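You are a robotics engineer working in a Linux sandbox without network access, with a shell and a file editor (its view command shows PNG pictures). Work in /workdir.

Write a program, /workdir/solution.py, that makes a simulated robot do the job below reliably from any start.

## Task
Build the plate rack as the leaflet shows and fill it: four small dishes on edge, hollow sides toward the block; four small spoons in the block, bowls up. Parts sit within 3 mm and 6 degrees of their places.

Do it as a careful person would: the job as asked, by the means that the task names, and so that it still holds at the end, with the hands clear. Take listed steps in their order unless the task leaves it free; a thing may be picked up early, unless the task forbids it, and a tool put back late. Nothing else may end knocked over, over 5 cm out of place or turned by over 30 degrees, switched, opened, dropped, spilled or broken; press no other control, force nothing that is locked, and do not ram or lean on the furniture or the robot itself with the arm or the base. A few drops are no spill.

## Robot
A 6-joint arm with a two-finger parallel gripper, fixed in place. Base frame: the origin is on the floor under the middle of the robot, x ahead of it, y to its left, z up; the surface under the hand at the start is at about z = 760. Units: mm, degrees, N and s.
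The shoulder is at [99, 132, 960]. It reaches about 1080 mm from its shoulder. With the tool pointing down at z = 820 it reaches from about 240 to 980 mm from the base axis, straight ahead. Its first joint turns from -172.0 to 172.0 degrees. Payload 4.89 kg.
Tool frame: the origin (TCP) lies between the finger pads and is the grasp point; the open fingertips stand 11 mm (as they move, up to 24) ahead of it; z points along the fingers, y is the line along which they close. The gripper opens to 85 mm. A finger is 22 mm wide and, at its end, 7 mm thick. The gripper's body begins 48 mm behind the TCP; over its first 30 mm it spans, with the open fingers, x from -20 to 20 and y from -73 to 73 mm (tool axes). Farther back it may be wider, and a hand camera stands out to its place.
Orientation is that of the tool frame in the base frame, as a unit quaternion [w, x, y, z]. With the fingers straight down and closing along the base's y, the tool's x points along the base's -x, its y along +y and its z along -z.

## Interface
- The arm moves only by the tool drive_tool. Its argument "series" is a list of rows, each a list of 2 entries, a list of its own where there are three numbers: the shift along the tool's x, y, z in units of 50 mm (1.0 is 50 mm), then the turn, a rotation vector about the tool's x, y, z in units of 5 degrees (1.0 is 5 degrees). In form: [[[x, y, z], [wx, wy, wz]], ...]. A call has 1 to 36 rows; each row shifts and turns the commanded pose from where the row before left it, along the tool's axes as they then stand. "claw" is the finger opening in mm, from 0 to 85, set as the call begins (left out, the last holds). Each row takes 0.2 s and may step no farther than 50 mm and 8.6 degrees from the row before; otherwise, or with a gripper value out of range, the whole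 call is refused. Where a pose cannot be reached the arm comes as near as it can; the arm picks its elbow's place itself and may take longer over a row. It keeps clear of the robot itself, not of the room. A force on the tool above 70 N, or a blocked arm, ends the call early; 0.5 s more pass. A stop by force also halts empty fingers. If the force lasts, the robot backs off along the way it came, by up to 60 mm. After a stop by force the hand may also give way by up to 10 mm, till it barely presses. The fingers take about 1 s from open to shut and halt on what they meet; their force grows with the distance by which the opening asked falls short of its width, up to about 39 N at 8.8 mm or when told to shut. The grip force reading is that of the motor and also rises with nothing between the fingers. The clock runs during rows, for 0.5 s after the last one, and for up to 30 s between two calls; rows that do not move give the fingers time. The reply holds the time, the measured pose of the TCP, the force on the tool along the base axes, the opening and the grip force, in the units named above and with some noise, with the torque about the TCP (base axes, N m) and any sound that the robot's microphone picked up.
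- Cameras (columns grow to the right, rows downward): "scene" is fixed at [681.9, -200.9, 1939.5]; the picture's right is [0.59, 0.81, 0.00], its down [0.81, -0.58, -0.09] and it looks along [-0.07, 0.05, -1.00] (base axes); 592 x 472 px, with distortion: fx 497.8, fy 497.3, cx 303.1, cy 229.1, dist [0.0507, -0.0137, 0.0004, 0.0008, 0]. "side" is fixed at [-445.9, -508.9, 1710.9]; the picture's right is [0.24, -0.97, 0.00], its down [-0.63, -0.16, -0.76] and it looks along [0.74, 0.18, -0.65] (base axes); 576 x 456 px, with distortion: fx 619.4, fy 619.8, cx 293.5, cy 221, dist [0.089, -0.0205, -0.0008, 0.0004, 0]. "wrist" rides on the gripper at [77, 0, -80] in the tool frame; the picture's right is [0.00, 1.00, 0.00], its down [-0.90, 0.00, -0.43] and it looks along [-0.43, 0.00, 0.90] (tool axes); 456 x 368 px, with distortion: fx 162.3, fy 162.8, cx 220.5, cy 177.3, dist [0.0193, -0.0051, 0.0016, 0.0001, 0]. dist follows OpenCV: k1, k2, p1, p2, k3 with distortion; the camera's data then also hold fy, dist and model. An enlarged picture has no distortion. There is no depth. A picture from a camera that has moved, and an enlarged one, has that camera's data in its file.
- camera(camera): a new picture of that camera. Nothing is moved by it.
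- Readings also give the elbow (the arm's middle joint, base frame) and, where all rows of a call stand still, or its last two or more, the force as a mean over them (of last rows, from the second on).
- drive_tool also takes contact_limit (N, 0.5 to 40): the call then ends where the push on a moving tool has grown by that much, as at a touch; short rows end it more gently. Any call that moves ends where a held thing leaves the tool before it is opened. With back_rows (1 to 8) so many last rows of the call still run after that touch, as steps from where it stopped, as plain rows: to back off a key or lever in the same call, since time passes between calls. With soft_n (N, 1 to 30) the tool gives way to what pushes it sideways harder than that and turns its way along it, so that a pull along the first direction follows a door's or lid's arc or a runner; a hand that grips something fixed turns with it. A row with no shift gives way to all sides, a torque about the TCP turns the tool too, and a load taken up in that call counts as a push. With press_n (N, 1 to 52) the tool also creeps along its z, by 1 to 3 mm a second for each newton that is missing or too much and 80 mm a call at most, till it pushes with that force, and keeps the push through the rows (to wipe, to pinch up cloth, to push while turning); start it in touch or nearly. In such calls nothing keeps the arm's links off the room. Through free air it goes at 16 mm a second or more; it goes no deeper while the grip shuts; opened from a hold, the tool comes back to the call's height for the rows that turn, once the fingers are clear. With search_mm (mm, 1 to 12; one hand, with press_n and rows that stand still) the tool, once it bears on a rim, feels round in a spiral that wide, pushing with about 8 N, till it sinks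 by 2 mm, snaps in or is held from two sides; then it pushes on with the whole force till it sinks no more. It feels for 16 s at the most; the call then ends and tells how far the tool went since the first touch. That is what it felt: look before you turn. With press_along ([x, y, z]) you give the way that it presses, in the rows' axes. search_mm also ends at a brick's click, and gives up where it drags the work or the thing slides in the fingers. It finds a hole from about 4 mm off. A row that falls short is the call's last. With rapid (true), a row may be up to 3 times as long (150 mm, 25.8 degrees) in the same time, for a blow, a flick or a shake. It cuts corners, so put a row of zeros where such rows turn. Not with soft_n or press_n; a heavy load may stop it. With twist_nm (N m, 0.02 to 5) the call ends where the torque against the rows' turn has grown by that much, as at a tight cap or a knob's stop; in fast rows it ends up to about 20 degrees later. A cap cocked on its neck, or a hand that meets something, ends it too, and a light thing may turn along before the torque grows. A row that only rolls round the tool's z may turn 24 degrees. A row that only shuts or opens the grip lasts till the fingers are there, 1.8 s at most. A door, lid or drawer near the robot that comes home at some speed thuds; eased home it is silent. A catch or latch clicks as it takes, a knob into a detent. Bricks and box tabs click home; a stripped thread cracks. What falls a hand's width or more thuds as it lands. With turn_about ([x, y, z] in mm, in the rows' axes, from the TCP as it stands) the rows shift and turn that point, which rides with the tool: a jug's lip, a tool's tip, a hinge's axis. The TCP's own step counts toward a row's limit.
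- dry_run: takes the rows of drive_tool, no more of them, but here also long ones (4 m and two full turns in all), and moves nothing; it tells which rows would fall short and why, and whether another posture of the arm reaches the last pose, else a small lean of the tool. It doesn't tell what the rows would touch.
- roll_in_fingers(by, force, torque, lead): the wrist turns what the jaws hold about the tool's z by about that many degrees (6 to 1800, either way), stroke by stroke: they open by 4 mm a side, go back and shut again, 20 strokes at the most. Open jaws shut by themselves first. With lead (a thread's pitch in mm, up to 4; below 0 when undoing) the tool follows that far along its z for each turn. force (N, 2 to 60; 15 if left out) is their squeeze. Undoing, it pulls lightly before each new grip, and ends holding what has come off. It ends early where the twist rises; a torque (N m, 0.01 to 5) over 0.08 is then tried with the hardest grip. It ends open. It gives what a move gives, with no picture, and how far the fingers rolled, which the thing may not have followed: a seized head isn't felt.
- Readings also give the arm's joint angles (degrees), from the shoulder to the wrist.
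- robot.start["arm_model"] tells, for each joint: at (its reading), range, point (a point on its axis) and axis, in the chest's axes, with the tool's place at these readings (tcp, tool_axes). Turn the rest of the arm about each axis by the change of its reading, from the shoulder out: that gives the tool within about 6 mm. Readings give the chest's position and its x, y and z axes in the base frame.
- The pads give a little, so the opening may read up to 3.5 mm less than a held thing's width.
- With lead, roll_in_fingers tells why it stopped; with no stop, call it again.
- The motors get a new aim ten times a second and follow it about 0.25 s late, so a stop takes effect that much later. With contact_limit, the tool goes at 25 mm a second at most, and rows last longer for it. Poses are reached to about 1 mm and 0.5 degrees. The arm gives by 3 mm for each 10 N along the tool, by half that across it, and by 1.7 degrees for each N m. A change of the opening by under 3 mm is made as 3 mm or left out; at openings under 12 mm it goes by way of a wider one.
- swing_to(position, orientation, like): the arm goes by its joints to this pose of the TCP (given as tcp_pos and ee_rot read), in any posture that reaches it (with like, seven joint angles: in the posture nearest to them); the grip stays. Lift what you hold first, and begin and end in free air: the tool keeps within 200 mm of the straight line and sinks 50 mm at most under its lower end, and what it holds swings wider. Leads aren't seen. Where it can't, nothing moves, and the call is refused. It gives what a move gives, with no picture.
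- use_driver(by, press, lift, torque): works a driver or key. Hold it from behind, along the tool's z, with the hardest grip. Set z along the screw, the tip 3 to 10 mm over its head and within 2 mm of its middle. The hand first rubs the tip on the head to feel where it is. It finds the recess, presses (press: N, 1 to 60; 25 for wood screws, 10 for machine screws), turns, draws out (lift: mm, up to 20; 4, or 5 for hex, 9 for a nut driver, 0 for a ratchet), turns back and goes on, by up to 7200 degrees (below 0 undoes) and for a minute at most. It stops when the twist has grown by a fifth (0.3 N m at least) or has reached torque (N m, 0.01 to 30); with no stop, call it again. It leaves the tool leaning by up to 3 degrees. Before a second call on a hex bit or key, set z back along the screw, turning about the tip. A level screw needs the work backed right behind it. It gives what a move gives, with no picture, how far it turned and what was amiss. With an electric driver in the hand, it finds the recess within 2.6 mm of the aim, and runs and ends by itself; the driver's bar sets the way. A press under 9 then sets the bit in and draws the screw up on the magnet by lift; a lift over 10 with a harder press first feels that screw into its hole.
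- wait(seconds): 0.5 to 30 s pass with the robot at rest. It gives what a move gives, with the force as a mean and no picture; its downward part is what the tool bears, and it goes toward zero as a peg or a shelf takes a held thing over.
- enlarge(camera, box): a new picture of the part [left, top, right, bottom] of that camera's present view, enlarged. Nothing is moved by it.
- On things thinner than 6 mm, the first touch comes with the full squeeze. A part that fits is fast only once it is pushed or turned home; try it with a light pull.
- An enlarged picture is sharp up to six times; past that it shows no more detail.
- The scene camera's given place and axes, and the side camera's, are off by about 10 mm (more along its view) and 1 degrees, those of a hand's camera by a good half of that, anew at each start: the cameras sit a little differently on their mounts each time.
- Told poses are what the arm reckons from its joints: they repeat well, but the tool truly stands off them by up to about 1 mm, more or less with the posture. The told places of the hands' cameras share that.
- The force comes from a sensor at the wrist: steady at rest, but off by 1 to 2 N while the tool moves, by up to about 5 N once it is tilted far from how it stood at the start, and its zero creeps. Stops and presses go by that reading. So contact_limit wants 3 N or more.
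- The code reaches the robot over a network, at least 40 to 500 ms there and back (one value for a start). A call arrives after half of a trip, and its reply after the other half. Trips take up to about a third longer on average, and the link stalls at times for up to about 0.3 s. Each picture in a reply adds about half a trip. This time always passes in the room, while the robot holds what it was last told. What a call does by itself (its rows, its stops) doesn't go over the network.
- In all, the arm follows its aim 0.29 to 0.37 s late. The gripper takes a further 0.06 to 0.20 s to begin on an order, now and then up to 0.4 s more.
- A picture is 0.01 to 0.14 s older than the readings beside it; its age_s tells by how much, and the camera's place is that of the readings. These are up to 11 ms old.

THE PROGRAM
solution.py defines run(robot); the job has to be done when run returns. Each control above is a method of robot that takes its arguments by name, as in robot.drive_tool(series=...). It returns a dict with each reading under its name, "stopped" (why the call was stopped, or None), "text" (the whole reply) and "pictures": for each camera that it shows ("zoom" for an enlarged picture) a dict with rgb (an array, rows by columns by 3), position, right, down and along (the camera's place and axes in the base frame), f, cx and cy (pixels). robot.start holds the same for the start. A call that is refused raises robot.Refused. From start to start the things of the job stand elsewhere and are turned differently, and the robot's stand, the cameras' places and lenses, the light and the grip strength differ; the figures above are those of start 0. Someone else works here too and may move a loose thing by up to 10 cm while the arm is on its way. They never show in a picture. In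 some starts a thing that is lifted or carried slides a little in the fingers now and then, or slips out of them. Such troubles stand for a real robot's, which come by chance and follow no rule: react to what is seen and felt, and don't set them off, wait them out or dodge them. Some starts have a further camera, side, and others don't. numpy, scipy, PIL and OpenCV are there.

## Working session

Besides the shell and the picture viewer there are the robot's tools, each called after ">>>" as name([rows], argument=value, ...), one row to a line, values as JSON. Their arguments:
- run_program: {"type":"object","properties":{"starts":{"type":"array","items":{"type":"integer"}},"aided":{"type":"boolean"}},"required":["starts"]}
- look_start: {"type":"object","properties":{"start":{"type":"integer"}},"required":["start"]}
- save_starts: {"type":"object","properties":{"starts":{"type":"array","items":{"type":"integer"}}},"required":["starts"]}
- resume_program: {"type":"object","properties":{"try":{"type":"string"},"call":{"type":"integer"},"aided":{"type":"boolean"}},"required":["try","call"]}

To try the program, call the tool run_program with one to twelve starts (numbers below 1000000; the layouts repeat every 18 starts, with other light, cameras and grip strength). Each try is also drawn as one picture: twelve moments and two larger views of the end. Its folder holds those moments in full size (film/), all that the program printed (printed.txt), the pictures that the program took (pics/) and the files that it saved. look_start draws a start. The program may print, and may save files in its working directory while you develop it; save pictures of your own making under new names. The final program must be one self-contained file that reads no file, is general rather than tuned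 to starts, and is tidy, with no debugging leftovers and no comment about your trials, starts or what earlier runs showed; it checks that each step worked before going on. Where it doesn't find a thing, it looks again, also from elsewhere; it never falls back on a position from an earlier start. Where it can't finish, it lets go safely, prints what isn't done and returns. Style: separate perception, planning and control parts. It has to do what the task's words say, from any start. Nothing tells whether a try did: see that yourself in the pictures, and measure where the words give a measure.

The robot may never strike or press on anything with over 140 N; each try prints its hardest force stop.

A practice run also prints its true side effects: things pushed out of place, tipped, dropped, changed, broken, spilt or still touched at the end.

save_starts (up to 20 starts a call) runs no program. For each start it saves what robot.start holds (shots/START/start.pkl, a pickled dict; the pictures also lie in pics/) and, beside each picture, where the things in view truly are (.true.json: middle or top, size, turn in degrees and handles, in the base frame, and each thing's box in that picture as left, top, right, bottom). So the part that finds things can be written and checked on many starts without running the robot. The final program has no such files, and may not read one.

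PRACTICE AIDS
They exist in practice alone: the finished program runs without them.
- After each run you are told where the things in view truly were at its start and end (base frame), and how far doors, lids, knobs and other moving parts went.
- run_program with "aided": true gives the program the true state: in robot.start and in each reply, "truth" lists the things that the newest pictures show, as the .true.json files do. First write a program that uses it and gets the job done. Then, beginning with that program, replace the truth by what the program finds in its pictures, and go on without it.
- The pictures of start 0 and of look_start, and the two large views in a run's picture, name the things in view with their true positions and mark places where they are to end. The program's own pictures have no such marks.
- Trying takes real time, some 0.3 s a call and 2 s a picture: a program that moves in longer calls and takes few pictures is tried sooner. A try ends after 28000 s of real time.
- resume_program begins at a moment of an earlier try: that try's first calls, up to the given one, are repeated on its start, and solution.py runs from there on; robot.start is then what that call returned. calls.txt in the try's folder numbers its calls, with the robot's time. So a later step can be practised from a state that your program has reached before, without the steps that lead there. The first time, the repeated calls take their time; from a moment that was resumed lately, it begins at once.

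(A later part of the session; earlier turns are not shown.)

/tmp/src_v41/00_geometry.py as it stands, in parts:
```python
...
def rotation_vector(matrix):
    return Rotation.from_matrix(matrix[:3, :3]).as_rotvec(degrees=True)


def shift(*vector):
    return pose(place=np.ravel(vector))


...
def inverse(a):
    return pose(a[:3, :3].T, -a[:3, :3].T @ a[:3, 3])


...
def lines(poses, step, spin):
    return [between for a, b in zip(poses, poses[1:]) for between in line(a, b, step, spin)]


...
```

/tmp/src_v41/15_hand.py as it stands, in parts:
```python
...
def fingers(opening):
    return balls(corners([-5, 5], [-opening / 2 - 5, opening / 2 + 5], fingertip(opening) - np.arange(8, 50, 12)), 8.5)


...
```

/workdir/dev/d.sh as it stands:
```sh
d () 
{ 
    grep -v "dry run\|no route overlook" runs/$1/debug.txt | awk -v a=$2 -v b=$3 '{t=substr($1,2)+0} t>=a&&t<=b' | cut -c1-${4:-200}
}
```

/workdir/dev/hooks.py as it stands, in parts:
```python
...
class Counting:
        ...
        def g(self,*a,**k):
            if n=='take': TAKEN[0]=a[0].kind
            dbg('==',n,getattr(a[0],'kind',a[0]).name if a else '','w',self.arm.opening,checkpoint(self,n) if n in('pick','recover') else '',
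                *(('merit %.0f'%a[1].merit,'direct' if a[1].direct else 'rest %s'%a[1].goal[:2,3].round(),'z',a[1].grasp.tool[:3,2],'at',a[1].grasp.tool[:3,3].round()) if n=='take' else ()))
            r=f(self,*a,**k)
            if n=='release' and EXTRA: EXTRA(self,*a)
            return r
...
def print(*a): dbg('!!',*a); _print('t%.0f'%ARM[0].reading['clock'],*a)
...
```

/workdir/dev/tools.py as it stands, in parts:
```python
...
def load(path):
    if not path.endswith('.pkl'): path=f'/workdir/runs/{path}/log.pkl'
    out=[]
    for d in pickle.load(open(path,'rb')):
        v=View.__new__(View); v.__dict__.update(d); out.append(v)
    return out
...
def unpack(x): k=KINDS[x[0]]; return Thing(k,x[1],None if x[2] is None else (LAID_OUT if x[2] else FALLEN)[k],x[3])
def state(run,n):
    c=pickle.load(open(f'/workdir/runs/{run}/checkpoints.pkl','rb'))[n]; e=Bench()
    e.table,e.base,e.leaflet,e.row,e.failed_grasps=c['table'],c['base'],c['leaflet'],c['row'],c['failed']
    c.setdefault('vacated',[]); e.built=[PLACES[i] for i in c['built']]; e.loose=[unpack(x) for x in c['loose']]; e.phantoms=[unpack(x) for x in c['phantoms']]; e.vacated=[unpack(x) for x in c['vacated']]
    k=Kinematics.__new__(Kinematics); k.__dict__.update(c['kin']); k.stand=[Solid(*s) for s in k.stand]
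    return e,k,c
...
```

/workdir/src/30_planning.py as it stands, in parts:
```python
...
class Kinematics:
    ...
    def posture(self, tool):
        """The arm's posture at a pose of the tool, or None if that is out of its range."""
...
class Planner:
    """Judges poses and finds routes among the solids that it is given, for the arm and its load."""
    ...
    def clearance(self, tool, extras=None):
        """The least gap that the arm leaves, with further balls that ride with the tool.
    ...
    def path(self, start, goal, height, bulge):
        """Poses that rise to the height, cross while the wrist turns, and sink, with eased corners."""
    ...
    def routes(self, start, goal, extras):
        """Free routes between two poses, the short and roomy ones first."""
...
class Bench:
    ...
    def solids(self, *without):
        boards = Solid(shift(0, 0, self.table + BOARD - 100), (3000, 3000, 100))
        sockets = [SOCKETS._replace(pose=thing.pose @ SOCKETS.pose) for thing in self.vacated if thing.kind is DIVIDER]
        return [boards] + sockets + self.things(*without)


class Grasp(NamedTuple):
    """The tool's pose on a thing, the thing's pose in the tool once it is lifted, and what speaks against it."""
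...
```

```bash
cd /workdir; source dev/d.sh; d 043_start63 1360 2030 180 | grep -v "confirm\|fit_rack"; echo; d 043_start62 1210 1480 180 | grep -v "confirm\|fit_rack"
```

```text
t1375   fit inspect dish [154, 155] q0.84 n180 [-3.  2.  3.] [ 1.  0. -0.] [1121.  -10.  785.] tilt 9
t1382 == take dish w 15.9  merit 13 direct z [ 0.74 -0.   -0.67] at [-77.   0.  11.]
t1388   creep True [-0.2  -0.21 -0.27] F [1.7, 0.9, -2.6]
t1395 grip 7.5 [1045.5   -8.5  803. ] F [1.84, 0.72, -0.14] w 10.4 g 4.9  
t1398 grip 0 [1045.6   -8.4  803.5] F [1.72, 0.73, 0.9] w 9.9 g 18.6  
t1403   load [157] q0.36 [ 0.08 -0.15  0.25] [0.15 0.31 1.92]
t1403 == deliver dish w 2.0 
t1407   stop {} [1041.2  -12.2 1056.6] F [0.8, -0.3, -2.7] w 0.0 g 17.2 stopped in row 11: the held thing left the tool; t 
t1407 !! Dish: the arm was stopped: stopped in row 11: the held thing left the tool; the commanded pose is now the measured one.
t1407 == recover dish w 0.0 #12
t1411 grip 10 [1041.3  -12.2 1056.6] F [1.4, -0.05, -3.31] w 9.9 g 0.0  
t1472   review dish [163, 164] xxx- 0.67 0.61 0.52 0.22
t1533   stock 8s spo 0.83(365,-557,779) spo 0.82(388,-534,779) spo 0.82(343,-579,780) spo 0.79(320,-602,779) dis 0.71(1021,10,784)
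t1533 == pick dish w 84.7 #13
t1555   fit inspect dish [179, 180] q0.83 n180 [-1.  1.  1.] [ 1.  1. -0.] [1020.   12.  786.] tilt 0
t1566 == take dish w 15.9  merit 14 direct z [ 0.5  -0.55 -0.67] at [-52.  57.  11.]
t1576   creep True [ 0.32 -0.03 -0.28] F [-0.8, -0.7, -1.7]
t1584 grip 7.5 [969.2  69.  797. ] F [-0.44, -0.66, 1.17] w 10.7 g 5.6  
t1586 grip 0 [969.2  69.2 796.9] F [-0.43, -0.13, 0.94] w 10.4 g 18.3  
t1591   load [182] q0.62 [-0.02 -0.03  0.12] [0.14 0.22 0.37]
t1591 == deliver dish w 2.0 
t1595   stop {} [969.9  68.7 996.5] F [-0.1, -0.8, -2.0] w 0.0 g 16.7 stopped in row 7: the held thing left the tool; th 
t1595 !! Dish: the arm was stopped: stopped in row 7: the held thing left the tool; the commanded pose is now the measured one.
t1595 == recover dish w 0.0 #14
t1599 grip 10 [969.9  68.6 996.5] F [-0.53, -0.88, -2.04] w 9.9 g 0.0  
t1660   review dish [188, 189] xxx- 0.62 0.57 0.56 0.23
t1722   stock 8s spo 0.82(343,-580,779) spo 0.82(388,-534,779) spo 0.82(365,-557,779) spo 0.78(320,-602,779) dis 0.70(992,74,785) dis* 0.49(843,137,822)
t1722 == pick dish w 85.3 #15
t1752   fit inspect dish* [204, 205, 206, 207] q0.36 n348 [ 31. -19.  -1.] [ 0.  0. -0.] [830. 124. 792.] tilt 88
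t1762   fit inspect dish [208, 209] q0.82 n180 [0. 1. 0.] [ 0.  0. -0.] [992.  75. 786.] tilt 0
t1774 == take dish w 15.9  merit 14 direct z [ 0.6  -0.44 -0.67] at [-62.  45.  11.]
t1782   creep True [ 0.31 -0.46 -0.12] F [-0.3, -0.6, -2.1]
t1789 grip 7.5 [930.1 120.6 796.9] F [-0.69, -0.49, 0.44] w 10.4 g 5.6  
t1792 grip 0 [929.7 121.1 797.2] F [-1.22, -0.3, 0.83] w 9.6 g 17.5  
t1797   load [211] q0.61 [ 0.03 -0.06  0.22] [0.11 0.27 0.7 ]
t1797 == deliver dish w 2.0 
t1800   stop {} [930.6 120.8 997. ] F [0.6, -0.7, -2.0] w 0.0 g 16.9 stopped in row 7: the held thing left the tool; th 
t1800 !! Dish: the arm was stopped: stopped in row 7: the held thing left the tool; the commanded pose is now the measured one.
t1800 == recover dish w 0.0 #16
t1803 grip 10 [930.6 120.8 997. ] F [0.72, -0.54, -2.31] w 9.9 g 0.1  
t1864   review dish [217, 218] xxx- 0.67 0.63 0.53 0.24
t1926   stock 8s spo 0.82(365,-557,779) spo 0.82(388,-534,779) spo 0.82(343,-580,779) spo 0.78(320,-602,779) dis 0.71(939,112,785)
t1926 == pick dish w 84.7 #17
t1944   fit inspect dish [233, 234] q0.79 n180 [0. 1. 0.] [-0.  1. -0.] [940. 114. 786.] tilt 0
t1947 == take dish w 15.9  merit 16 direct z [ 0.23 -0.71 -0.67] at [-24.  73.  11.]
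t1954   creep True [-0.25 -0.83 -0.35] F [-0.2, -1.3, -0.5]
t1961 grip 7.5 [915.6 186.5 796.6] F [0.19, -1.23, 1.44] w 11.3 g 6.5  
t1964 grip 0 [915.4 187.6 797. ] F [-0.37, 0.01, 1.58] w 9.9 g 16.0  
t1969   load [236] q0.08 [-0.07  0.21 -0.32] [-0.31 -0.43 -2.31]
t1969 == deliver dish w 2.9 
t1983   load [238] q0.69 [ 0.02 -0.06  0.43] [0.45 0.68 0.72]
t1986   creep True [ 0.43 -0.96 -0.33] F [2.0, 1.0, -1.0]
t1990   creep True [ 0.63 -0.36 -0.03] F [1.0, 0.3, -0.8]
t1992   creep True [0.57 0.45 0.17] F [1.6, 0.8, -1.5]
t2001   creep True [ 0.32  1.09 -0.93] F [0.4, 0.0, -0.8]
t2003   creep True [ 0.78  0.97 -1.13] F [0.7, 0.1, -0.8]
t2012   creep True [-0.12 -0.03  7.57] F [0.7, 0.4, -1.1]
t2012 == release dish w 2.0 
t2014 grip 12.5 [ 758.9 -231.   936.4] F [0.83, 0.27, -0.21] w 12.8 g 0.0  

t1219 == take dish w 16.0  merit 14 direct z [ 0.6  -0.44 -0.67] at [-62.  45.  11.]
t1232   creep True [ 0.19  0.48 -0.24] F [-1.2, -0.3, -0.9]
t1235 grip 7.5 [990.  130.5 796.3] F [-0.14, -0.67, 1.45] w 11.2 g 18.2  
t1240 grip 4.4 [990.3 130.5 810.7] F [-0.05, -0.51, 0.19] w 8.8 g 17.8  
t1245 grip 0 [990.4 130.5 825.3] F [-0.07, -0.66, -0.01] w 6.8 g 20.6  
t1250   load [129] q0.81 [-0.05 -0.11  0.09] [0.16 0.26 1.41]
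t1250 == deliver dish w 2.0 
t1254   stop {} [ 989.2  130.1 1028.2] F [-0.6, -0.4, -1.2] w 0.0 g 26.4 stopped in row 7: the held thing left the tool; th 
t1254 !! Dish: the arm was stopped: stopped in row 7: the held thing left the tool; the commanded pose is now the measured one.
t1254 == recover dish w 0.0 #10
t1258 grip 10 [ 989.2  129.9 1028.2] F [-0.44, -0.51, -1.34] w 10.0 g 0.0  
t1310   review dish [135, 136] xxx- 0.57 0.54 0.60 0.24
t1383   stock 8s spo 0.81(272,-437,780) spo 0.81(295,-414,780) spo 0.81(318,-392,780) spo 0.78(250,-460,779) dis 0.70(970,152,785)
t1383 == pick dish w 85.2 #11
t1404   fit inspect dish [151, 152] q0.80 n180 [ 0.  1. -0.] [0. 1. 0.] [971. 154. 786.] tilt 0
t1411 == take dish w 16.0  merit 14 direct z [ 0.6  -0.44 -0.67] at [-62.  45.  11.]
t1424   creep True [ 0.25 -0.46 -0.57] F [-1.3, -0.6, -0.8]
t1427 grip 7.5 [908.2 198.7 797.1] F [-0.78, -0.39, 1.54] w 10.0 g 18.7  
t1432 grip 4.4 [908.4 198.7 810.4] F [-0.43, -0.24, 1.05] w 8.0 g 26.9  
t1437 grip 0 [908.5 198.6 825.8] F [-0.3, -0.8, 0.3] w 6.5 g 21.9  
t1442   load [154] q0.77 [ 0.03 -0.07  0.24] [0.24 0.41 0.85]
t1442 == deliver dish w 2.0 
t1459   load [156] q0.51 [ 0.01 -0.03  0.02] [-0.03  0.02  0.28]
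t1462   creep True [ 1.51 -0.48 -0.35] F [0.4, 0.0, -1.4]
t1467   creep True [ 1.41 -0.78  0.25] F [0.3, -0.1, -2.0]
t1470   creep True [ 1.99  0.09 -0.25] F [0.7, 0.8, -1.6]
t1478   creep True [ 2.23 -0.66 -1.15] F [0.5, 0.0, -2.1]
```

```bash
cd /workdir; grep -n "159[0-9]\.\|180[0-3]\." runs/043_start63/calls.txt | cut -c1-260 | head -20; python3 - <<'E'
import sys; sys.path.insert(0,'dev')
from tools import *
C=pickle.load(open('runs/043_start63/checkpoints.pkl','rb'))
for n in (12,14,16):
    e,k,c=state('043_start63',n); print(n,c['what'],c['call'],c['clock'])
    plan=c['plan']; g=Grasp(*plan[1]); load=unpack(c['load']); tool=shift(0,0,95)@c['origin']@inverse(g.held)
    goal=e.base@shift(-6.7,0,135)@plan[3]@inverse(load.pose)
    P=Planner(k,e.solids(),load); poses=next(P.routes(tool,goal,fingers(2)))
    rows=lines([tool]+poses,20,8); prev=tool
    for r in rows[:14]:
        D=inverse(prev)@r; p=k.posture(r); print('  ',r[:3,3].round(),(r-prev)[:3,3].round(),rotation_vector(D).round(1),p.angles.round(),round(p.spare),round(P.clearance(r,fingers(2)))); prev=r
E
```

```text
952:952 1591.0 s drive_tool
953:953 1591.3 s enlarge
954:954 1593.1 s dry_run
955:955 1595.3 s drive_tool
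956:956 1596.4 s drive_tool
957:957 1597.9 s drive_tool
958:958 1599.0 s drive_tool
1090:1090 1801.0 s drive_tool
1091:1091 1802.3 s drive_tool
1092:1092 1803.4 s drive_tool
12 recover 835 1407.2
   [1045.   -9.  907.] [0. 0. 9.] [0. 0. 0.] [  -9.   43.    1. -101.] 39 46
   [1045.   -9.  921.] [ 0.  0. 14.] [ 0. -0. -0.] [  -9.   43.    1. -101.] 39 74
   [1045.   -9.  935.] [ 0.  0. 14.] [0. 0. 0.] [  -9.   43.    1. -101.] 38 85
   [1045.   -9.  953.] [ 0.  0. 19.] [0. 0. 0.] [  -9.   43.    1. -101.] 38 85
   [1045.   -9.  972.] [ 0.  0. 19.] [0. 0. 0.] [  -9.   43.    1. -101.] 37 85
   [1045.   -9.  991.] [ 0.  0. 19.] [0. 0. 0.] [  -9.   43.    1. -101.] 36 85
   [1045.   -9. 1010.] [ 0.  0. 19.] [0. 0. 0.] [  -9.   43.    1. -101.] 34 85
   [1045.   -9. 1026.] [-1. -0. 17.] [-0.1  0.   0.3] [  -9.   43.    1. -101.] 33 85
   [1044.   -9. 1043.] [-1. -0. 17.] [-0.1  0.   0.3] [  -9.   43.    1. -100.] 32 85
   [1042.  -11. 1053.] [-2. -2. 10.] [-0.4  0.1  1.1] [ -9.  42.   1. -99.] 31 85
   [1039.  -13. 1063.] [-2. -2. 10.] [-0.4  0.1  1.1] [ -9.  42.   1. -98.] 30 85
   [1031.  -20. 1068.] [-9. -7.  5.] [-1.4  0.3  4.2] [ -9.  41.   1. -95.] 31 85
   [1020.  -28. 1068.] [-10.  -8.   0.] [-1.6  0.4  4.9] [-10.  39.   1. -90.] 33 85
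   [1010.  -36. 1068.] [-10.  -8.   0.] [-1.6  0.5  4.9] [-10.  37.   1. -86.] 34 84
14 recover 955 1595.3
   [969.  69. 900.] [0. 0. 9.] [-0. -0.  0.] [  5.  34. -36. -49.] 39 23
   [969.  69. 914.] [ 0.  0. 14.] [-0. -0. -0.] [  5.  34. -36. -49.] 39 23
   [969.  69. 928.] [ 0.  0. 14.] [0. 0. 0.] [  5.  34. -36. -49.] 39 23
   [969.  69. 947.] [ 0.  0. 19.] [0. 0. 0.] [  5.  34. -36. -49.] 39 23
   [969.  69. 965.] [ 0.  0. 19.] [0. 0. 0.] [  5.  34. -36. -49.] 39 23
   [969.  69. 984.] [ 0.  0. 19.] [0. 0. 0.] [  5.  34. -36. -49.] 39 23
   [ 969.   69. 1002.] [ 0.  0. 19.] [0. 0. 0.] [  5.  34. -36. -49.] 39 23
   [ 969.   69. 1020.] [-0. -0. 18.] [-0.1  0.   0.1] [  5.  34. -36. -49.] 39 23
   [ 969.   68. 1037.] [-0. -0. 18.] [-0.1  0.   0.1] [  5.  34. -36. -49.] 38 23
   [ 969.   66. 1049.] [-0. -2. 12.] [-0.4  0.1  0.5] [  5.  33. -36. -48.] 37 24
   [ 968.   63. 1061.] [-0. -2. 12.] [-0.4  0.1  0.5] [  4.  33. -36. -48.] 36 24
   [ 968.   53. 1068.] [ -1. -11.   7.] [-1.6  0.6  2.4] [  4.  32. -34. -45.] 35 27
   [ 966.   39. 1068.] [ -1. -13.   0.] [-1.9  0.8  3. ] [  2.  30. -33. -42.] 34 30
   [ 965.   26. 1068.] [ -1. -13.   0.] [-1.9  0.9  3.1] [  1.  29. -32. -39.] 33 34
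16 recover 1089 1799.9
   [930. 121. 901.] [0. 0. 9.] [0. 0. 0.] [  7.  39. -31. -58.] 44 36
   [930. 121. 915.] [ 0.  0. 14.] [ 0.  0. -0.] [  7.  39. -31. -58.] 44 36
   [930. 121. 929.] [ 0.  0. 14.] [0. 0. 0.] [  7.  39. -31. -58.] 44 36
   [930. 121. 948.] [ 0.  0. 19.] [0. 0. 0.] [  7.  39. -31. -58.] 44 36
   [930. 121. 967.] [ 0.  0. 19.] [0. 0. 0.] [  7.  39. -31. -58.] 44 36
   [930. 121. 986.] [ 0.  0. 19.] [0. 0. 0.] [  7.  39. -31. -58.] 44 36
   [ 930.  121. 1005.] [ 0.  0. 19.] [0. 0. 0.] [  7.  39. -31. -58.] 44 36
   [ 930.  120. 1022.] [-0. -1. 17.] [-0.1  0.   0.1] [  7.  39. -31. -58.] 44 36
   [ 930.  119. 1040.] [-0. -1. 17.] [-0.1  0.   0.1] [  7.  39. -31. -58.] 44 36
   [ 928.  116. 1051.] [-1. -3. 11.] [-0.4  0.2  0.7] [  7.  39. -31. -57.] 44 36
   [ 927.  113. 1062.] [-1. -3. 11.] [-0.4  0.2  0.7] [  7.  38. -30. -56.] 45 36
   [ 921.  102. 1068.] [ -6. -12.   6.] [-1.6  0.7  2.7] [  6.  37. -29. -53.] 46 37
   [ 914.   87. 1068.] [ -7. -14.   0.] [-1.8  0.9  3.3] [  5.  35. -28. -50.] 47 39
   [ 907.   73. 1068.] [ -7. -14.   0.] [-1.8  1.   3.4] [  3.  33. -27. -47.] 48 41
```

```bash
cd /workdir; ls; wc -l src/*.py; cat dev/mk.sh; cat src/00_geometry.py src/10_parts.py src/15_hand.py
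```

```text
dev
mont.py
pics
runs
shots
solution.py
src
start0
tab.py
  117 src/00_geometry.py
  197 src/10_parts.py
   32 src/15_hand.py
  171 src/20_perception.py
  297 src/22_search.py
  446 src/30_planning.py
  153 src/40_control.py
  216 src/50_scout.py
  256 src/60_build.py
 1885 total
#!/bin/bash
# dev/mk.sh experiment.py : all of src, hooks, then the experiment's run()
cd /workdir
(cat src/[0-9]*.py dev/hooks.py; cat $1) > solution.py && python3 -c "import solution"
"""Builds the plate rack of the leaflet and fills it with four dishes and four spoons.

Lengths are in mm, angles in degrees, forces in N.  A pose is a 4 x 4 matrix; without
further words it is given in the robot's base frame.
"""
import itertools
from functools import cached_property
from typing import Callable, NamedTuple

import cv2
import numpy as np
from scipy import fft, ndimage
from scipy.optimize import least_squares
from scipy.spatial.distance import cdist
from scipy.spatial.transform import Rotation

TABLE, BOARD = 760, 8   # the height of the table, and that of the boards which may lie on it

# ----------------------------------------------------------------------------------------
# Geometry
# ----------------------------------------------------------------------------------------

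EX, EY, UP = np.eye(3)


def unit(vector):
    vector = np.asarray(vector, float)
    return vector / np.linalg.norm(vector, axis=-1, keepdims=True)


def pose(rotation=np.eye(3), place=(0, 0, 0)):
    result = np.eye(4)
    result[:3, :3] = rotation
    result[:3, 3] = place
    return result


def rotation(vector):
    """The matrix of a rotation vector in degrees."""
    return cv2.Rodrigues(np.radians(np.asarray(vector, float)))[0]


def rotation_vector(matrix):
    return Rotation.from_matrix(matrix[:3, :3]).as_rotvec(degrees=True)


def shift(*vector):
    return pose(place=np.ravel(vector))


def turn(axis, degrees):
    return pose(rotation(unit(axis) * degrees))


def nudge(six):
    """The pose of three shifts and a rotation vector."""
    return pose(rotation(six[3:]), six[:3])


def inverse(a):
    return pose(a[:3, :3].T, -a[:3, :3].T @ a[:3, 3])


def apply(a, points):
    return np.asarray(points, float) @ a[:3, :3].T + a[:3, 3]


def frame(place, z, x):
    """A pose whose z axis is z and whose x axis is as near to x as can be."""
    z = unit(z)
    x = unit(np.asarray(x, float) - z * np.dot(x, z))
    return pose(np.c_[x, np.cross(z, x), z], place)


def heading(degrees):
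    return np.array([np.cos(np.radians(degrees)), np.sin(np.radians(degrees)), 0.0])


def bearing(vector):
    return np.degrees(np.arctan2(vector[1], vector[0]))


def level(vector):
    return unit([vector[0], vector[1], 0.0])


def angle_between(a, b):
    return np.degrees(np.arccos(np.clip(np.dot(unit(a), unit(b)), -1, 1)))


def apart(a, b):
    """The distance and the angle between two poses."""
    return np.linalg.norm(a[:3, 3] - b[:3, 3]), np.linalg.norm(rotation_vector(inverse(a) @ b))


def blend(a, b, share):
    spin = rotation_vector(inverse(a) @ b)
    return pose(a[:3, :3] @ rotation(spin * share), a[:3, 3] + share * (b[:3, 3] - a[:3, 3]))


def corners(*ranges):
    return np.array(list(itertools.product(*ranges)), float)


def line(a, b, step, spin):
    """Poses from a to b that are at most this step and this turn apart."""
    distance, angle = apart(a, b)
    count = int(max(1, np.ceil(distance / step), np.ceil(angle / spin)))
    return [blend(a, b, (i + 1) / count) for i in range(count)]


def lines(poses, step, spin):
    return [between for a, b in zip(poses, poses[1:]) for between in line(a, b, step, spin)]


def turn_at(point, axis, degrees):
    return shift(point) @ turn(axis, degrees) @ shift(-np.asarray(point))


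# ----------------------------------------------------------------------------------------
# The parts: their outlines, their bulk and their places on the rack
# ----------------------------------------------------------------------------------------
# An outline has one row for each spot on an edge: place, direction, and a wire's radius.


def polyline(points, step, radius=0.0, closed=False):
    points, rows = np.asarray(points, float), []
    for a, b in zip(points, np.roll(points, -1, 0) if closed else points[1:]):
        count = max(1, round(np.linalg.norm(b - a) / step))
        rows += [np.r_[a + (b - a) * (i + 0.5) / count, unit(b - a), radius] for i in range(count)]
    return np.array(rows)


def arc(centre, first, second, count, begin=0, end=360, radius=0.0):
    """Part of the ellipse with the half axes first and second."""
    angles = np.radians(begin + (np.arange(count) + 0.5) / count * (end - begin))[:, None]
    cos, sin = np.cos(angles), np.sin(angles)
    return np.c_[centre + cos * first + sin * second, unit(cos * second - sin * first), np.full(count, radius)]


def rectangle(centre, half_x, half_y, step):
    signs = np.array([[-1, -1, 0], [1, -1, 0], [1, 1, 0], [-1, 1, 0]])
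    return polyline(centre + signs * [half_x, half_y, 0], step, closed=True)


def moved_outline(a, rows):
    return np.c_[apply(a, rows[:, :3]), rows[:, 3:6] @ a[:3, :3].T, rows[:, 6]]


def balls(points, radius):
    return np.c_[points, np.full(len(points), float(radius))]


def beads(a, b, count, radius):
    return balls(np.linspace(a, b, count), radius)


def moved_balls(a, spheres):
    return np.c_[apply(a, spheres[:, :3]), spheres[:, 3]]


class Solid(NamedTuple):
    """A box, or a cylinder about z if it is a disc."""
    pose: np.ndarray
    half: tuple
    disc: bool = False


def distances(spheres, solids):
    """How far each ball is from the nearest solid."""
    if not solids:
        return np.full(len(spheres), np.inf)
    poses = np.array([solid.pose for solid in solids])
    half = np.array([solid.half for solid in solids], float)
    discs = np.array([solid.disc for solid in solids])
    local = np.abs((spheres[:, :3] - poses[:, None, :3, 3]) @ poses[:, :3, :3])
    local[discs, :, 0] = np.hypot(local[discs, :, 0], local[discs, :, 1])
    local[discs, :, 1] = 0
    beyond = local - half[:, None]
    gaps = np.linalg.norm(np.maximum(beyond, 0), axis=2) + np.minimum(beyond.max(2), 0)
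    return gaps.min(0) - spheres[:, 3]


class Kind:
    """A kind of thing: its outline, solids for when it stands, and balls for when it is carried."""

    def __init__(self, name, outline, solids, spheres=np.zeros((0, 4)), twin=None):
        self.name, self.outline, self.solids, self.balls = name, outline, solids, spheres
        self.twins = [np.eye(4)] if twin is None else [np.eye(4), turn(twin, 180)]
        self.middle = (outline[:, :3].min(0) + outline[:, :3].max(0)) / 2
        self.normal = np.linalg.svd(outline[:, :3] - outline[:, :3].mean(0), full_matrices=False)[2][2]

    def hull(self, where, margin=0.0):
        """The corners of a box round a thing of this kind."""
        points = self.outline[:, :3]
        return apply(where, corners(*zip(points.min(0) - margin, points.max(0) + margin)))

    def bulk(self, where):
        return [solid._replace(pose=where @ solid.pose) for solid in self.solids]

    def lowest(self, where):
        return min(solid.pose[2, 3] - np.abs(solid.pose[2, :3]) @ solid.half for solid in self.bulk(where))


# The base: origin in the middle of its top, x toward the dowels.
BASE_HEIGHT, HOLE_Y, HOLE_RADIUS, HOLE_DEPTH = 20, 58, 3.2, 14
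DOWEL_X, DOWEL_Y, DOWEL_HEIGHT, RIB_Y = 90, 35, 12, 36
DIVIDER_ROW = (-125, -95, -65, -35, -5)
HOLES = corners(DIVIDER_ROW, [-HOLE_Y, HOLE_Y], [0])
BASE = Kind('base', rectangle((0, 0, 0), 150, 75, 7), [Solid(shift(0, 0, -10), (150, 75, 10))]
            + [Solid(shift(DOWEL_X, y, 6), (4, 4, 6), True) for y in (-DOWEL_Y, DOWEL_Y)]
            + [Solid(shift(-65, y, 3.5), (74, 4, 3.5)) for y in (-RIB_Y, RIB_Y)], twin=UP)


def base_silhouette(eye):
    """The base's outline from an eye given in its axes: where a side shows, its lower edge."""
    rows = BASE.outline.copy()
    rows[((eye - rows[:, :3]) * np.cross(rows[:, 3:6], UP)).sum(1) > 0, 2] -= BASE_HEIGHT
    return rows


# A divider: origin in the middle of its top bar, x along the bar, legs down.
WIRE, LEG, CROSSBAR = 2.8, 127, 80.2
WIRES = np.r_[
    polyline([[-48, 0, 0], [48, 0, 0]], 5, WIRE),
    polyline([[-54, 0, -CROSSBAR], [54, 0, -CROSSBAR]], 6, WIRE),
    polyline([[-58, 0, -11], [-58, 0, 5 - LEG]], 6, WIRE),
    polyline([[58, 0, -11], [58, 0, 5 - LEG]], 6, WIRE),
    arc([48, 0, -10], 10 * EX, 10 * UP, 3, 0, 90, WIRE),
    arc([-48, 0, -10], 10 * EX, 10 * UP, 3, 90, 180, WIRE)]
DIVIDER = Kind('divider', WIRES, [Solid(shift(0, 0, -62), (61, 3, 65))],
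               balls(np.r_[WIRES[::2, :3], corners([-58, 58], [0], [4 - LEG])], 4), UP)
SOCKETS = Solid(shift(0, 0, -118), (70, 18, 10))

# The block: origin in the middle of its top, x along its row of slots.
BLOCK_HEIGHT, SLOT_DEPTH = 60, 44
SLOT_ROW = (-45, -15, 15, 45)
BLOCK = Kind('block', np.concatenate(
    [rectangle((0, 0, 0), 60, 20, 4)] + [rectangle((x, 0, 0), 2.5, 6.3, 3) for x in SLOT_ROW]),
    [Solid(shift(0, 0, -30), (60, 20, 30))],
    balls(corners([-52, -26, 0, 26, 52], [-12, 12], [-8, -30, -52]), 12), UP)

# A dish: origin in the middle of its rim, z out of the hollow.
RIM, BRIM, FLOOR, DISH_HEIGHT = 70.5, 58.5, 51, 18
DISH = Kind('dish', arc([0, 0, -0.7], 69.8 * EX, 69.8 * EY, 90),
            [Solid(shift(0, 0, -9), (RIM, RIM, 9), True)],
            np.r_[balls(arc([0, 0, -2], 66 * EX, 66 * EY, 20)[:, :3], 6),
                  balls(arc([0, 0, -10], 44 * EX, 44 * EY, 12)[:, :3], 10)])


def dish_profile(eye):
    """What shows of a dish from an eye in its rim's plane, given in its axes: its wall's sides and its floor."""
    facing, half = bearing(eye), np.degrees(np.arccos(BRIM / np.hypot(*eye[:2])))
    walls = [polyline([BRIM * heading(degrees) - 1.5 * UP, FLOOR * heading(degrees) - DISH_HEIGHT * UP], 1.5)[1:-1]
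             for degrees in (facing - half, facing + half)]
    return np.concatenate(walls + [arc(-DISH_HEIGHT * UP, FLOOR * EX, FLOOR * EY, 24, facing - half + 12, facing + half - 12)])


# A spoon: origin in its middle, x toward the bowl, z across its flat.
SPOON_END, BOWL = 68, ([47.7, 0, 1.1], 20.4 * EX, 13.1 * EY)
SPOON = Kind('spoon', np.concatenate(
    [polyline([[30, 3.5 * s, 1], [-12, 5.5 * s, 1], [-65.5, 5.5 * s, 1], [-68, 3.5 * s, 1], [-68, 0, 1]], 3)
     for s in (1, -1)] + [arc(*BOWL, 28, -155, 155)]),
    [Solid(shift(-19, 0, 0), (49, 5.5, 1.5)), Solid(shift(48.5, 0, 0), (19.5, 13, 3))],
    np.r_[balls(corners(range(-63, 40, 14), [0], [0]), 6), balls(corners([42, 56], [0], [0]), 13)], EX)

# What shows of a spoon between the fingers: the handle's two ends and the shoulders of the bowl.
HELD_SPOON = np.concatenate(
    [polyline(np.multiply(points, [1, side, 1]), step) for side in (1, -1) for points, step in (
        ([[-36, 5.5, 1], [-65.5, 5.5, 1]], 2), ([[-68, 3.5, 1], [-68, 0, 1]], 0.8),
        ([[10, 4.45, 1], [26, 3.7, 1]], 2), ([[30, 2.5, 1], [30, 0, 1]], 0.8))]
    + [arc(*BOWL, 4, *ends) for ends in ((143, 160), (-160, -143))])

STEEL = (DIVIDER, DISH, SPOON)

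# The leaflet on its stand: origin in the middle of its foot, x to its right, y toward its back.
# Its outline is the boldest of its print: the base in the plan view and in the six pictures.
SHEET, LEAFLET_HEIGHT = turn(EX, 60), 266
PICTURED_BASES = ((-138.5, 171, 1), (-38, 150.5, 1), (63, 158, 1), (163.5, 149.5, 1), (-139, 25, 1), (-7.5, 19, 1.5))
LEAFLET = Kind('leaflet', moved_outline(SHEET, np.concatenate(
    [rectangle((126, 70.3, 0), 25.8, 51.6, 6)]
    + [polyline([x, y, 0] + size * np.array([[-57.7, 33, 0], [0, 0, 0], [33.5, 14.2, 0]]), 6)
       for x, y, size in PICTURED_BASES])),
    [Solid(SHEET @ shift(0, 154, -3), (214, 154, 6)), Solid(shift(0, 170, 110), (210, 40, 110))])


class Place:
    """Where on the base the leaflet wants a part, and the height below which it is hidden there."""

    def __init__(self, kind, where, sunk=0):
        self.kind, self.pose, self.sunk = kind, where, sunk


# The leaflet's steps, in their order.
STEPS = [
    [Place(DIVIDER, frame([x, 0, LEG - HOLE_DEPTH], UP, EY)) for x in DIVIDER_ROW],
    [Place(BLOCK, frame([DOWEL_X, 0, BLOCK_HEIGHT], UP, EY))],
    [Place(DISH, frame([x + 22.7, 0, RIM], EX, UP)) for x in DIVIDER_ROW[-2::-1]],
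    [Place(SPOON, frame([DOWEL_X, y, BLOCK_HEIGHT - SLOT_DEPTH + SPOON_END], EY, UP), BLOCK_HEIGHT) for y in SLOT_ROW]]
PLACES = [place for step in STEPS for place in step]


def above(height, where, rows):
    """The rows of an outline that lie above a height when it has that pose."""
    return rows[apply(where, rows[:, :3])[:, 2] > height]


def rack_outline(built, eye):
    """What shows well of the rack from an eye given in the base's axes: base, free holes and block."""
    parts = [base_silhouette(eye)]
    for place in STEPS[0]:
        if place not in built:
            parts += [arc([place.pose[0, 3], y, 0], HOLE_RADIUS * EX, HOLE_RADIUS * EY, 8) for y in (-HOLE_Y, HOLE_Y)]
    return np.concatenate(parts + [moved_outline(place.pose, BLOCK.outline) for place in built if place.kind is BLOCK])


# ----------------------------------------------------------------------------------------
# The hand, in the tool's axes
# ----------------------------------------------------------------------------------------

FINGER_WIDTH, FINGER_THICKNESS = 22, 7
TOOL_DOWN = pose(np.diag([-1.0, 1.0, -1.0]))
HAND_CAMERA = frame([77, 0, -80], [-0.4305, 0, 0.9026], EY)
PALM = np.r_[beads([0, 0, -262], [0, 0, -92], 8, 43),
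             beads([0, -48, -66], [0, 48, -66], 7, 23),
             beads([0, -22, -38], [0, 22, -38], 3, 17),
             beads([45, 0, -118], [80, 0, -92], 2, 32)]


def fingertip(opening):
    """How far the fingertips stand ahead of the tool's origin: they swing on links."""
    return np.sqrt(57.5 ** 2 - (opening / 2 - 5.6) ** 2) - 32.9


def fingers(opening):
    return balls(corners([-5, 5], [-opening / 2 - 5, opening / 2 + 5], fingertip(opening) - np.arange(8, 50, 12)), 8.5)


def downhill(tool):
    """The way in which a held thing slides between the pads."""
    return unit(tool[2, 1] * tool[:3, 1] - UP + 1e-6 * tool[:3, 2])


def finger_corners(opening):
    outside = opening / 2 + FINGER_THICKNESS
    return corners([-FINGER_WIDTH / 2, FINGER_WIDTH / 2], [-outside, outside], [fingertip(opening)])
```

```bash
cd /workdir; cat src/60_build.py
```

```text
# ----------------------------------------------------------------------------------------
# The job: building
# ----------------------------------------------------------------------------------------

PATIENCE = 10   # how many mishaps in a row are borne


class Builder:
    """Works through the leaflet's steps."""

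    def __init__(self, robot):
        self.arm, self.bench = Arm(robot), Bench()
        self.pilot = Pilot(self.arm, self.bench)
        self.scout = Scout(self.pilot)
        self.plan = self.origin = self.spot = None

    def build(self):
        self.scout.begin()
        mishaps, fewest, upset = 0, len(PLACES), None
        while self.bench.free_places():
            place = self.bench.next_place()
            try:
                if upset:
                    self.recover(upset, give_back=mishaps % 3 == 0)
                else:
                    self.bring(place)
                upset = None
            except Mishap as mishap:
                print(f'{place.kind.name.capitalize()}: {mishap}.')
                mishaps, upset = mishaps + 1, place.kind
                if self.pilot.load:
                    self.spot = self.arm.tool[:3, 3]
                if mishaps > PATIENCE:
                    raise Mishap(f'a {place.kind.name} could not be set in') from mishap
            if len(self.bench.free_places()) < fewest:
                mishaps, fewest = 0, len(self.bench.free_places())
        self.pilot.rise()

    def bring(self, place):
        """Fills a place; on the way, things may have to be laid down elsewhere."""
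        for _ in range(4):
            if not self.pilot.load:
                self.pick(place)
            if self.plan.direct:
                self.deliver(place)
                return self.release(place)
            self.lay_down()
        raise Mishap('no grasp takes it to its place')

    def holds(self):
        if self.pilot.load is None:
            return False
        least, most = HANDLING[self.pilot.load.kind].width
        return (0.8 if self.plan.grasp.rough else least) < self.arm.opening < most

    def recover(self, kind, give_back):
        """Gets clear, and looks anew at whatever may have changed."""
        arm, pilot = self.arm, self.pilot
        arm.rest()
        if arm.opening < 0.8:
            pilot.load = None
        if not pilot.load and arm.aim[2, 3] < self.bench.table + 300:
            self.let_go(arm.opening + 10)
        pilot.rise()
        self.scout.find_base()
        if pilot.load and (give_back or not self.holds()):
            self.give_back()
        if not pilot.load:
            self.bench.admit(self.scout.review(kind))
            self.scout.survey(kind, self.spot)

    def let_go(self, opening):
        self.arm.grip(min(opening, 85))
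        self.pilot.load = None
        self.pilot.withdraw(self.arm.aim @ shift(0, 0, -45))

    def give_back(self):
        """Sets the load down where it was taken, or else on a free spot further along the row."""
        pilot, load, handling = self.pilot, self.pilot.load, HANDLING[self.pilot.load.kind]
        for aside in sorted(range(-240, 241, 30), key=abs):
            tool = shift(aside * self.bench.leaflet[:3, 0]) @ self.origin @ inverse(load.pose)
            free = distances(moved_balls(shift(0, 0, 10) @ tool @ load.pose, load.kind.balls), self.bench.things()).min() > 0
            if (free or not aside) and pilot.go(shift(0, 0, handling.lift + 40) @ tool):
                self.spot = tool[:3, 3]
                self.arm.creep(shift(0, 0, -20 if aside else 0) @ tool)
                return self.let_go(max(handling.release, self.arm.opening + 8))
        raise Mishap('no way was found to put it back')

    def pick(self, place):
        """Takes a fallen part if there is one, else the nearest that can be taken."""
        bench = self.bench
        for thing in sorted((thing for thing in bench.loose if thing.kind is place.kind), key=lambda thing: (
                bench.doubts(thing), -thing.quality if thing.fallen else apart(thing.pose, bench.base)[0])):
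            if thing in bench.loose and self.scout.inspect(thing):
                plans = GraspPlanner(self.pilot.kinematics, bench, thing).plans(place)
                if self.make_room(thing, place, plans[0].merit if plans else -np.inf) or self.take_by(thing, plans):
                    return
            elif bench.lacks(place.kind):
                self.spot = thing.pose[:3, 3]
                raise Mishap('one is not where it was seen')
        raise Mishap('none can be taken')

    def make_room(self, thing, place, merit):
        """Takes the block away from where it was laid out, if it hems in a fallen thing; tells whether it did."""
        bench, kinematics = self.bench, self.pilot.kinematics
        blocks = [other for other in bench.loose if other.kind is BLOCK and other is not thing and not other.fallen]
        if not blocks or not thing.fallen or merit > -12:
            return False
        plans = GraspPlanner(kinematics, bench, thing, blocks[0]).plans(place)
        return bool(plans) and plans[0].merit > merit + 10 and self.scout.inspect(blocks[0]) \
            and self.take_by(blocks[0], GraspPlanner(kinematics, bench, blocks[0]).asides())

    def take_by(self, thing, plans):
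        """Takes a thing by the first plan to which there is a route; tells whether there was one."""
        for plan in plans[:8]:
            if self.pilot.go(thing.pose @ plan.grasp.tool @ shift(0, 0, -40), plan.grasp.opening):
                self.take(thing, plan)
                return True
        return False

    def take(self, thing, plan):
        arm, bench, handling, grasp = self.arm, self.bench, HANDLING[thing.kind], plan.grasp
        tool, self.spot = thing.pose @ grasp.tool, thing.pose[:3, 3]
        bench.failed_grasps.append(tool)
        self.scout.confirm(thing)
        near = tool @ shift(0, 0, -fingertip(grasp.opening) - 4)
        arm.move(near, 8)
        arm.settle(near, [[0, 0, fingertip(grasp.opening)]])
        if not arm.creep(tool, grasp.slack):
            raise Mishap('the fingers met something beside it')
        held = shift((inverse(arm.tool) @ tool)[:3, 3] * [1, 0, 1]) @ grasp.held
        self.plan, self.origin = plan, arm.tool @ held
        bench.loose.remove(thing)
        if not thing.fallen:
            bench.vacated.append(thing)
        for nip in grasp.nips:
            arm.grip(nip)
            if arm.reading['grip_force'] < 12:
                break
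            self.hoist([shift(0, 0, 15)])
        arm.grip(0)
        if not self.hoist(plan.way_up):
            raise Mishap('it does not come up')
        self.pilot.load = Thing(thing.kind, held)
        arm.move(shift(0, 0, handling.lift - 25) @ arm.aim, 15)
        if not self.holds():
            raise Mishap('it is not in the fingers as it should be')
        bench.failed_grasps.pop()
        if not grasp.rough:
            self.scout.measure_load()

    def hoist(self, motions):
        arm = self.arm
        return arm.follow(lines([arm.aim] + [motion @ arm.aim for motion in motions], 5, 3), contact_limit=12)

    def lay_down(self):
        """Lays the load on its rest."""
        load, rest = self.pilot.load, self.bench.base @ self.plan.goal
        for _ in range(2):
            if not self.pilot.go(shift(0, 0, 28) @ rest @ inverse(load.pose)):
                raise Mishap('no way was found to lay it down')
            if not self.plan.grasp.rough:
                self.scout.check_load()
        self.arm.creep(shift(0, 0, -3) @ rest @ inverse(load.pose), push=4)
        self.let_go(self.plan.grasp.opening)
        self.bench.loose.append(Thing(load.kind, rest, FALLEN[load.kind], SURE))

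    def deliver(self, place):
        arm, load, handling, base = self.arm, self.pilot.load, HANDLING[place.kind], self.bench.base

        def carrying(along, up, across=0.0):
            return base @ shift(along, across, up) @ self.plan.goal @ inverse(load.pose)

        if not self.pilot.go(carrying(*handling.way_in[0])):
            raise Mishap('no way was found to carry it')
        if place.kind is SPOON:
            base = self.scout.sight_slots()
        else:
            self.scout.follow_base(3 if place.kind is DISH else 0)
            base = self.bench.base
        self.scout.check_load()
        if Planner(self.pilot.kinematics, self.bench.solids()).clearance(carrying(0, 0)) < -15:
            raise Mishap('it sits too far off in the fingers')
        *approach, (ahead, high), (_, low) = handling.way_in
        for step in approach:
            self.edge_in(carrying(*step))
        for along, across in handling.tries:
            self.edge_in(carrying(ahead + along, high, across))
            sunk = self.lower(carrying(along, low, across), carrying(along, handling.short, across), along < 5)
            if sunk and self.scout.load_stays(place):
                return
            arm.move(shift(0, 0, carrying(0, high)[2, 3] - arm.aim[2, 3]) @ arm.aim, 6)
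            if handling.search:
                self.scout.follow_base()
                base = self.bench.base
            self.scout.check_load()
        raise Mishap('it does not go in')

    def edge_in(self, goal):
        if not self.arm.creep(goal, 4):
            raise Mishap('it met something on its way in')

    def lower(self, over, goal, on_seat):
        """Feels the load down; tells whether it went into its seat.  One that touches early has slid in the fingers."""
        arm, load, handling = self.arm, self.pilot.load, HANDLING[self.pilot.load.kind]
        arm.creep(over)
        if arm.tool[2, 3] < over[2, 3] + 2:
            hull = load.kind.hull(load.pose)
            arm.settle(over, hull[np.argsort(apply(over, hull)[:, 2])[:4]])
            if not arm.creep(goal, handling.slack, handling.push) and on_seat and handling.search:
                arm.search(handling.search, handling.push)
        if arm.opening < handling.width[0]:
            raise Mishap('it has left the fingers')
        early, down = arm.tool[2, 3] - over[2, 3] + OVER, downhill(arm.tool)
        if early > 20:
            raise Mishap('it met something on its way in')
        if early > 2 and down[2] < -0.3:
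            load.pose = inverse(arm.tool) @ shift(min(early / -down[2], 15) * down) @ arm.tool @ load.pose
        return on_seat and apart(arm.tool, goal)[0] < handling.slack

    def release(self, place):
        bench = self.bench
        self.let_go(HANDLING[place.kind].release)
        bench.built.append(place)
        self.spot = (bench.base @ place.pose)[:3, 3]
        if HANDLING[place.kind].search:
            self.scout.follow_base()
        filled = len(bench.built)
        self.scout.review(place.kind)
        if len(bench.built) < filled:
            raise Mishap('one is not in its place')
        if not bench.free_places(place.kind):
            bench.loose = [thing for thing in bench.loose if thing.kind is not place.kind]

    def give_up(self):
        """Sets down what is held and takes the hand clear."""
        try:
            self.arm.rest()
            if self.holds():
                self.pilot.rise()
                self.give_back()
            self.pilot.rise()
        except Mishap as mishap:
            print(f'While clearing up: {mishap}.')


def run(robot):
    builder = Builder(robot)
    try:
        builder.build()
    except Mishap as mishap:
        builder.give_up()
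        left = [f'{len(places)} x {places[0].kind.name}' for places in map(builder.bench.free_places, HANDLING) if places]
        print(f'Not done, since {mishap}. Not on the rack: {", ".join(left) or "nothing"}.')
```

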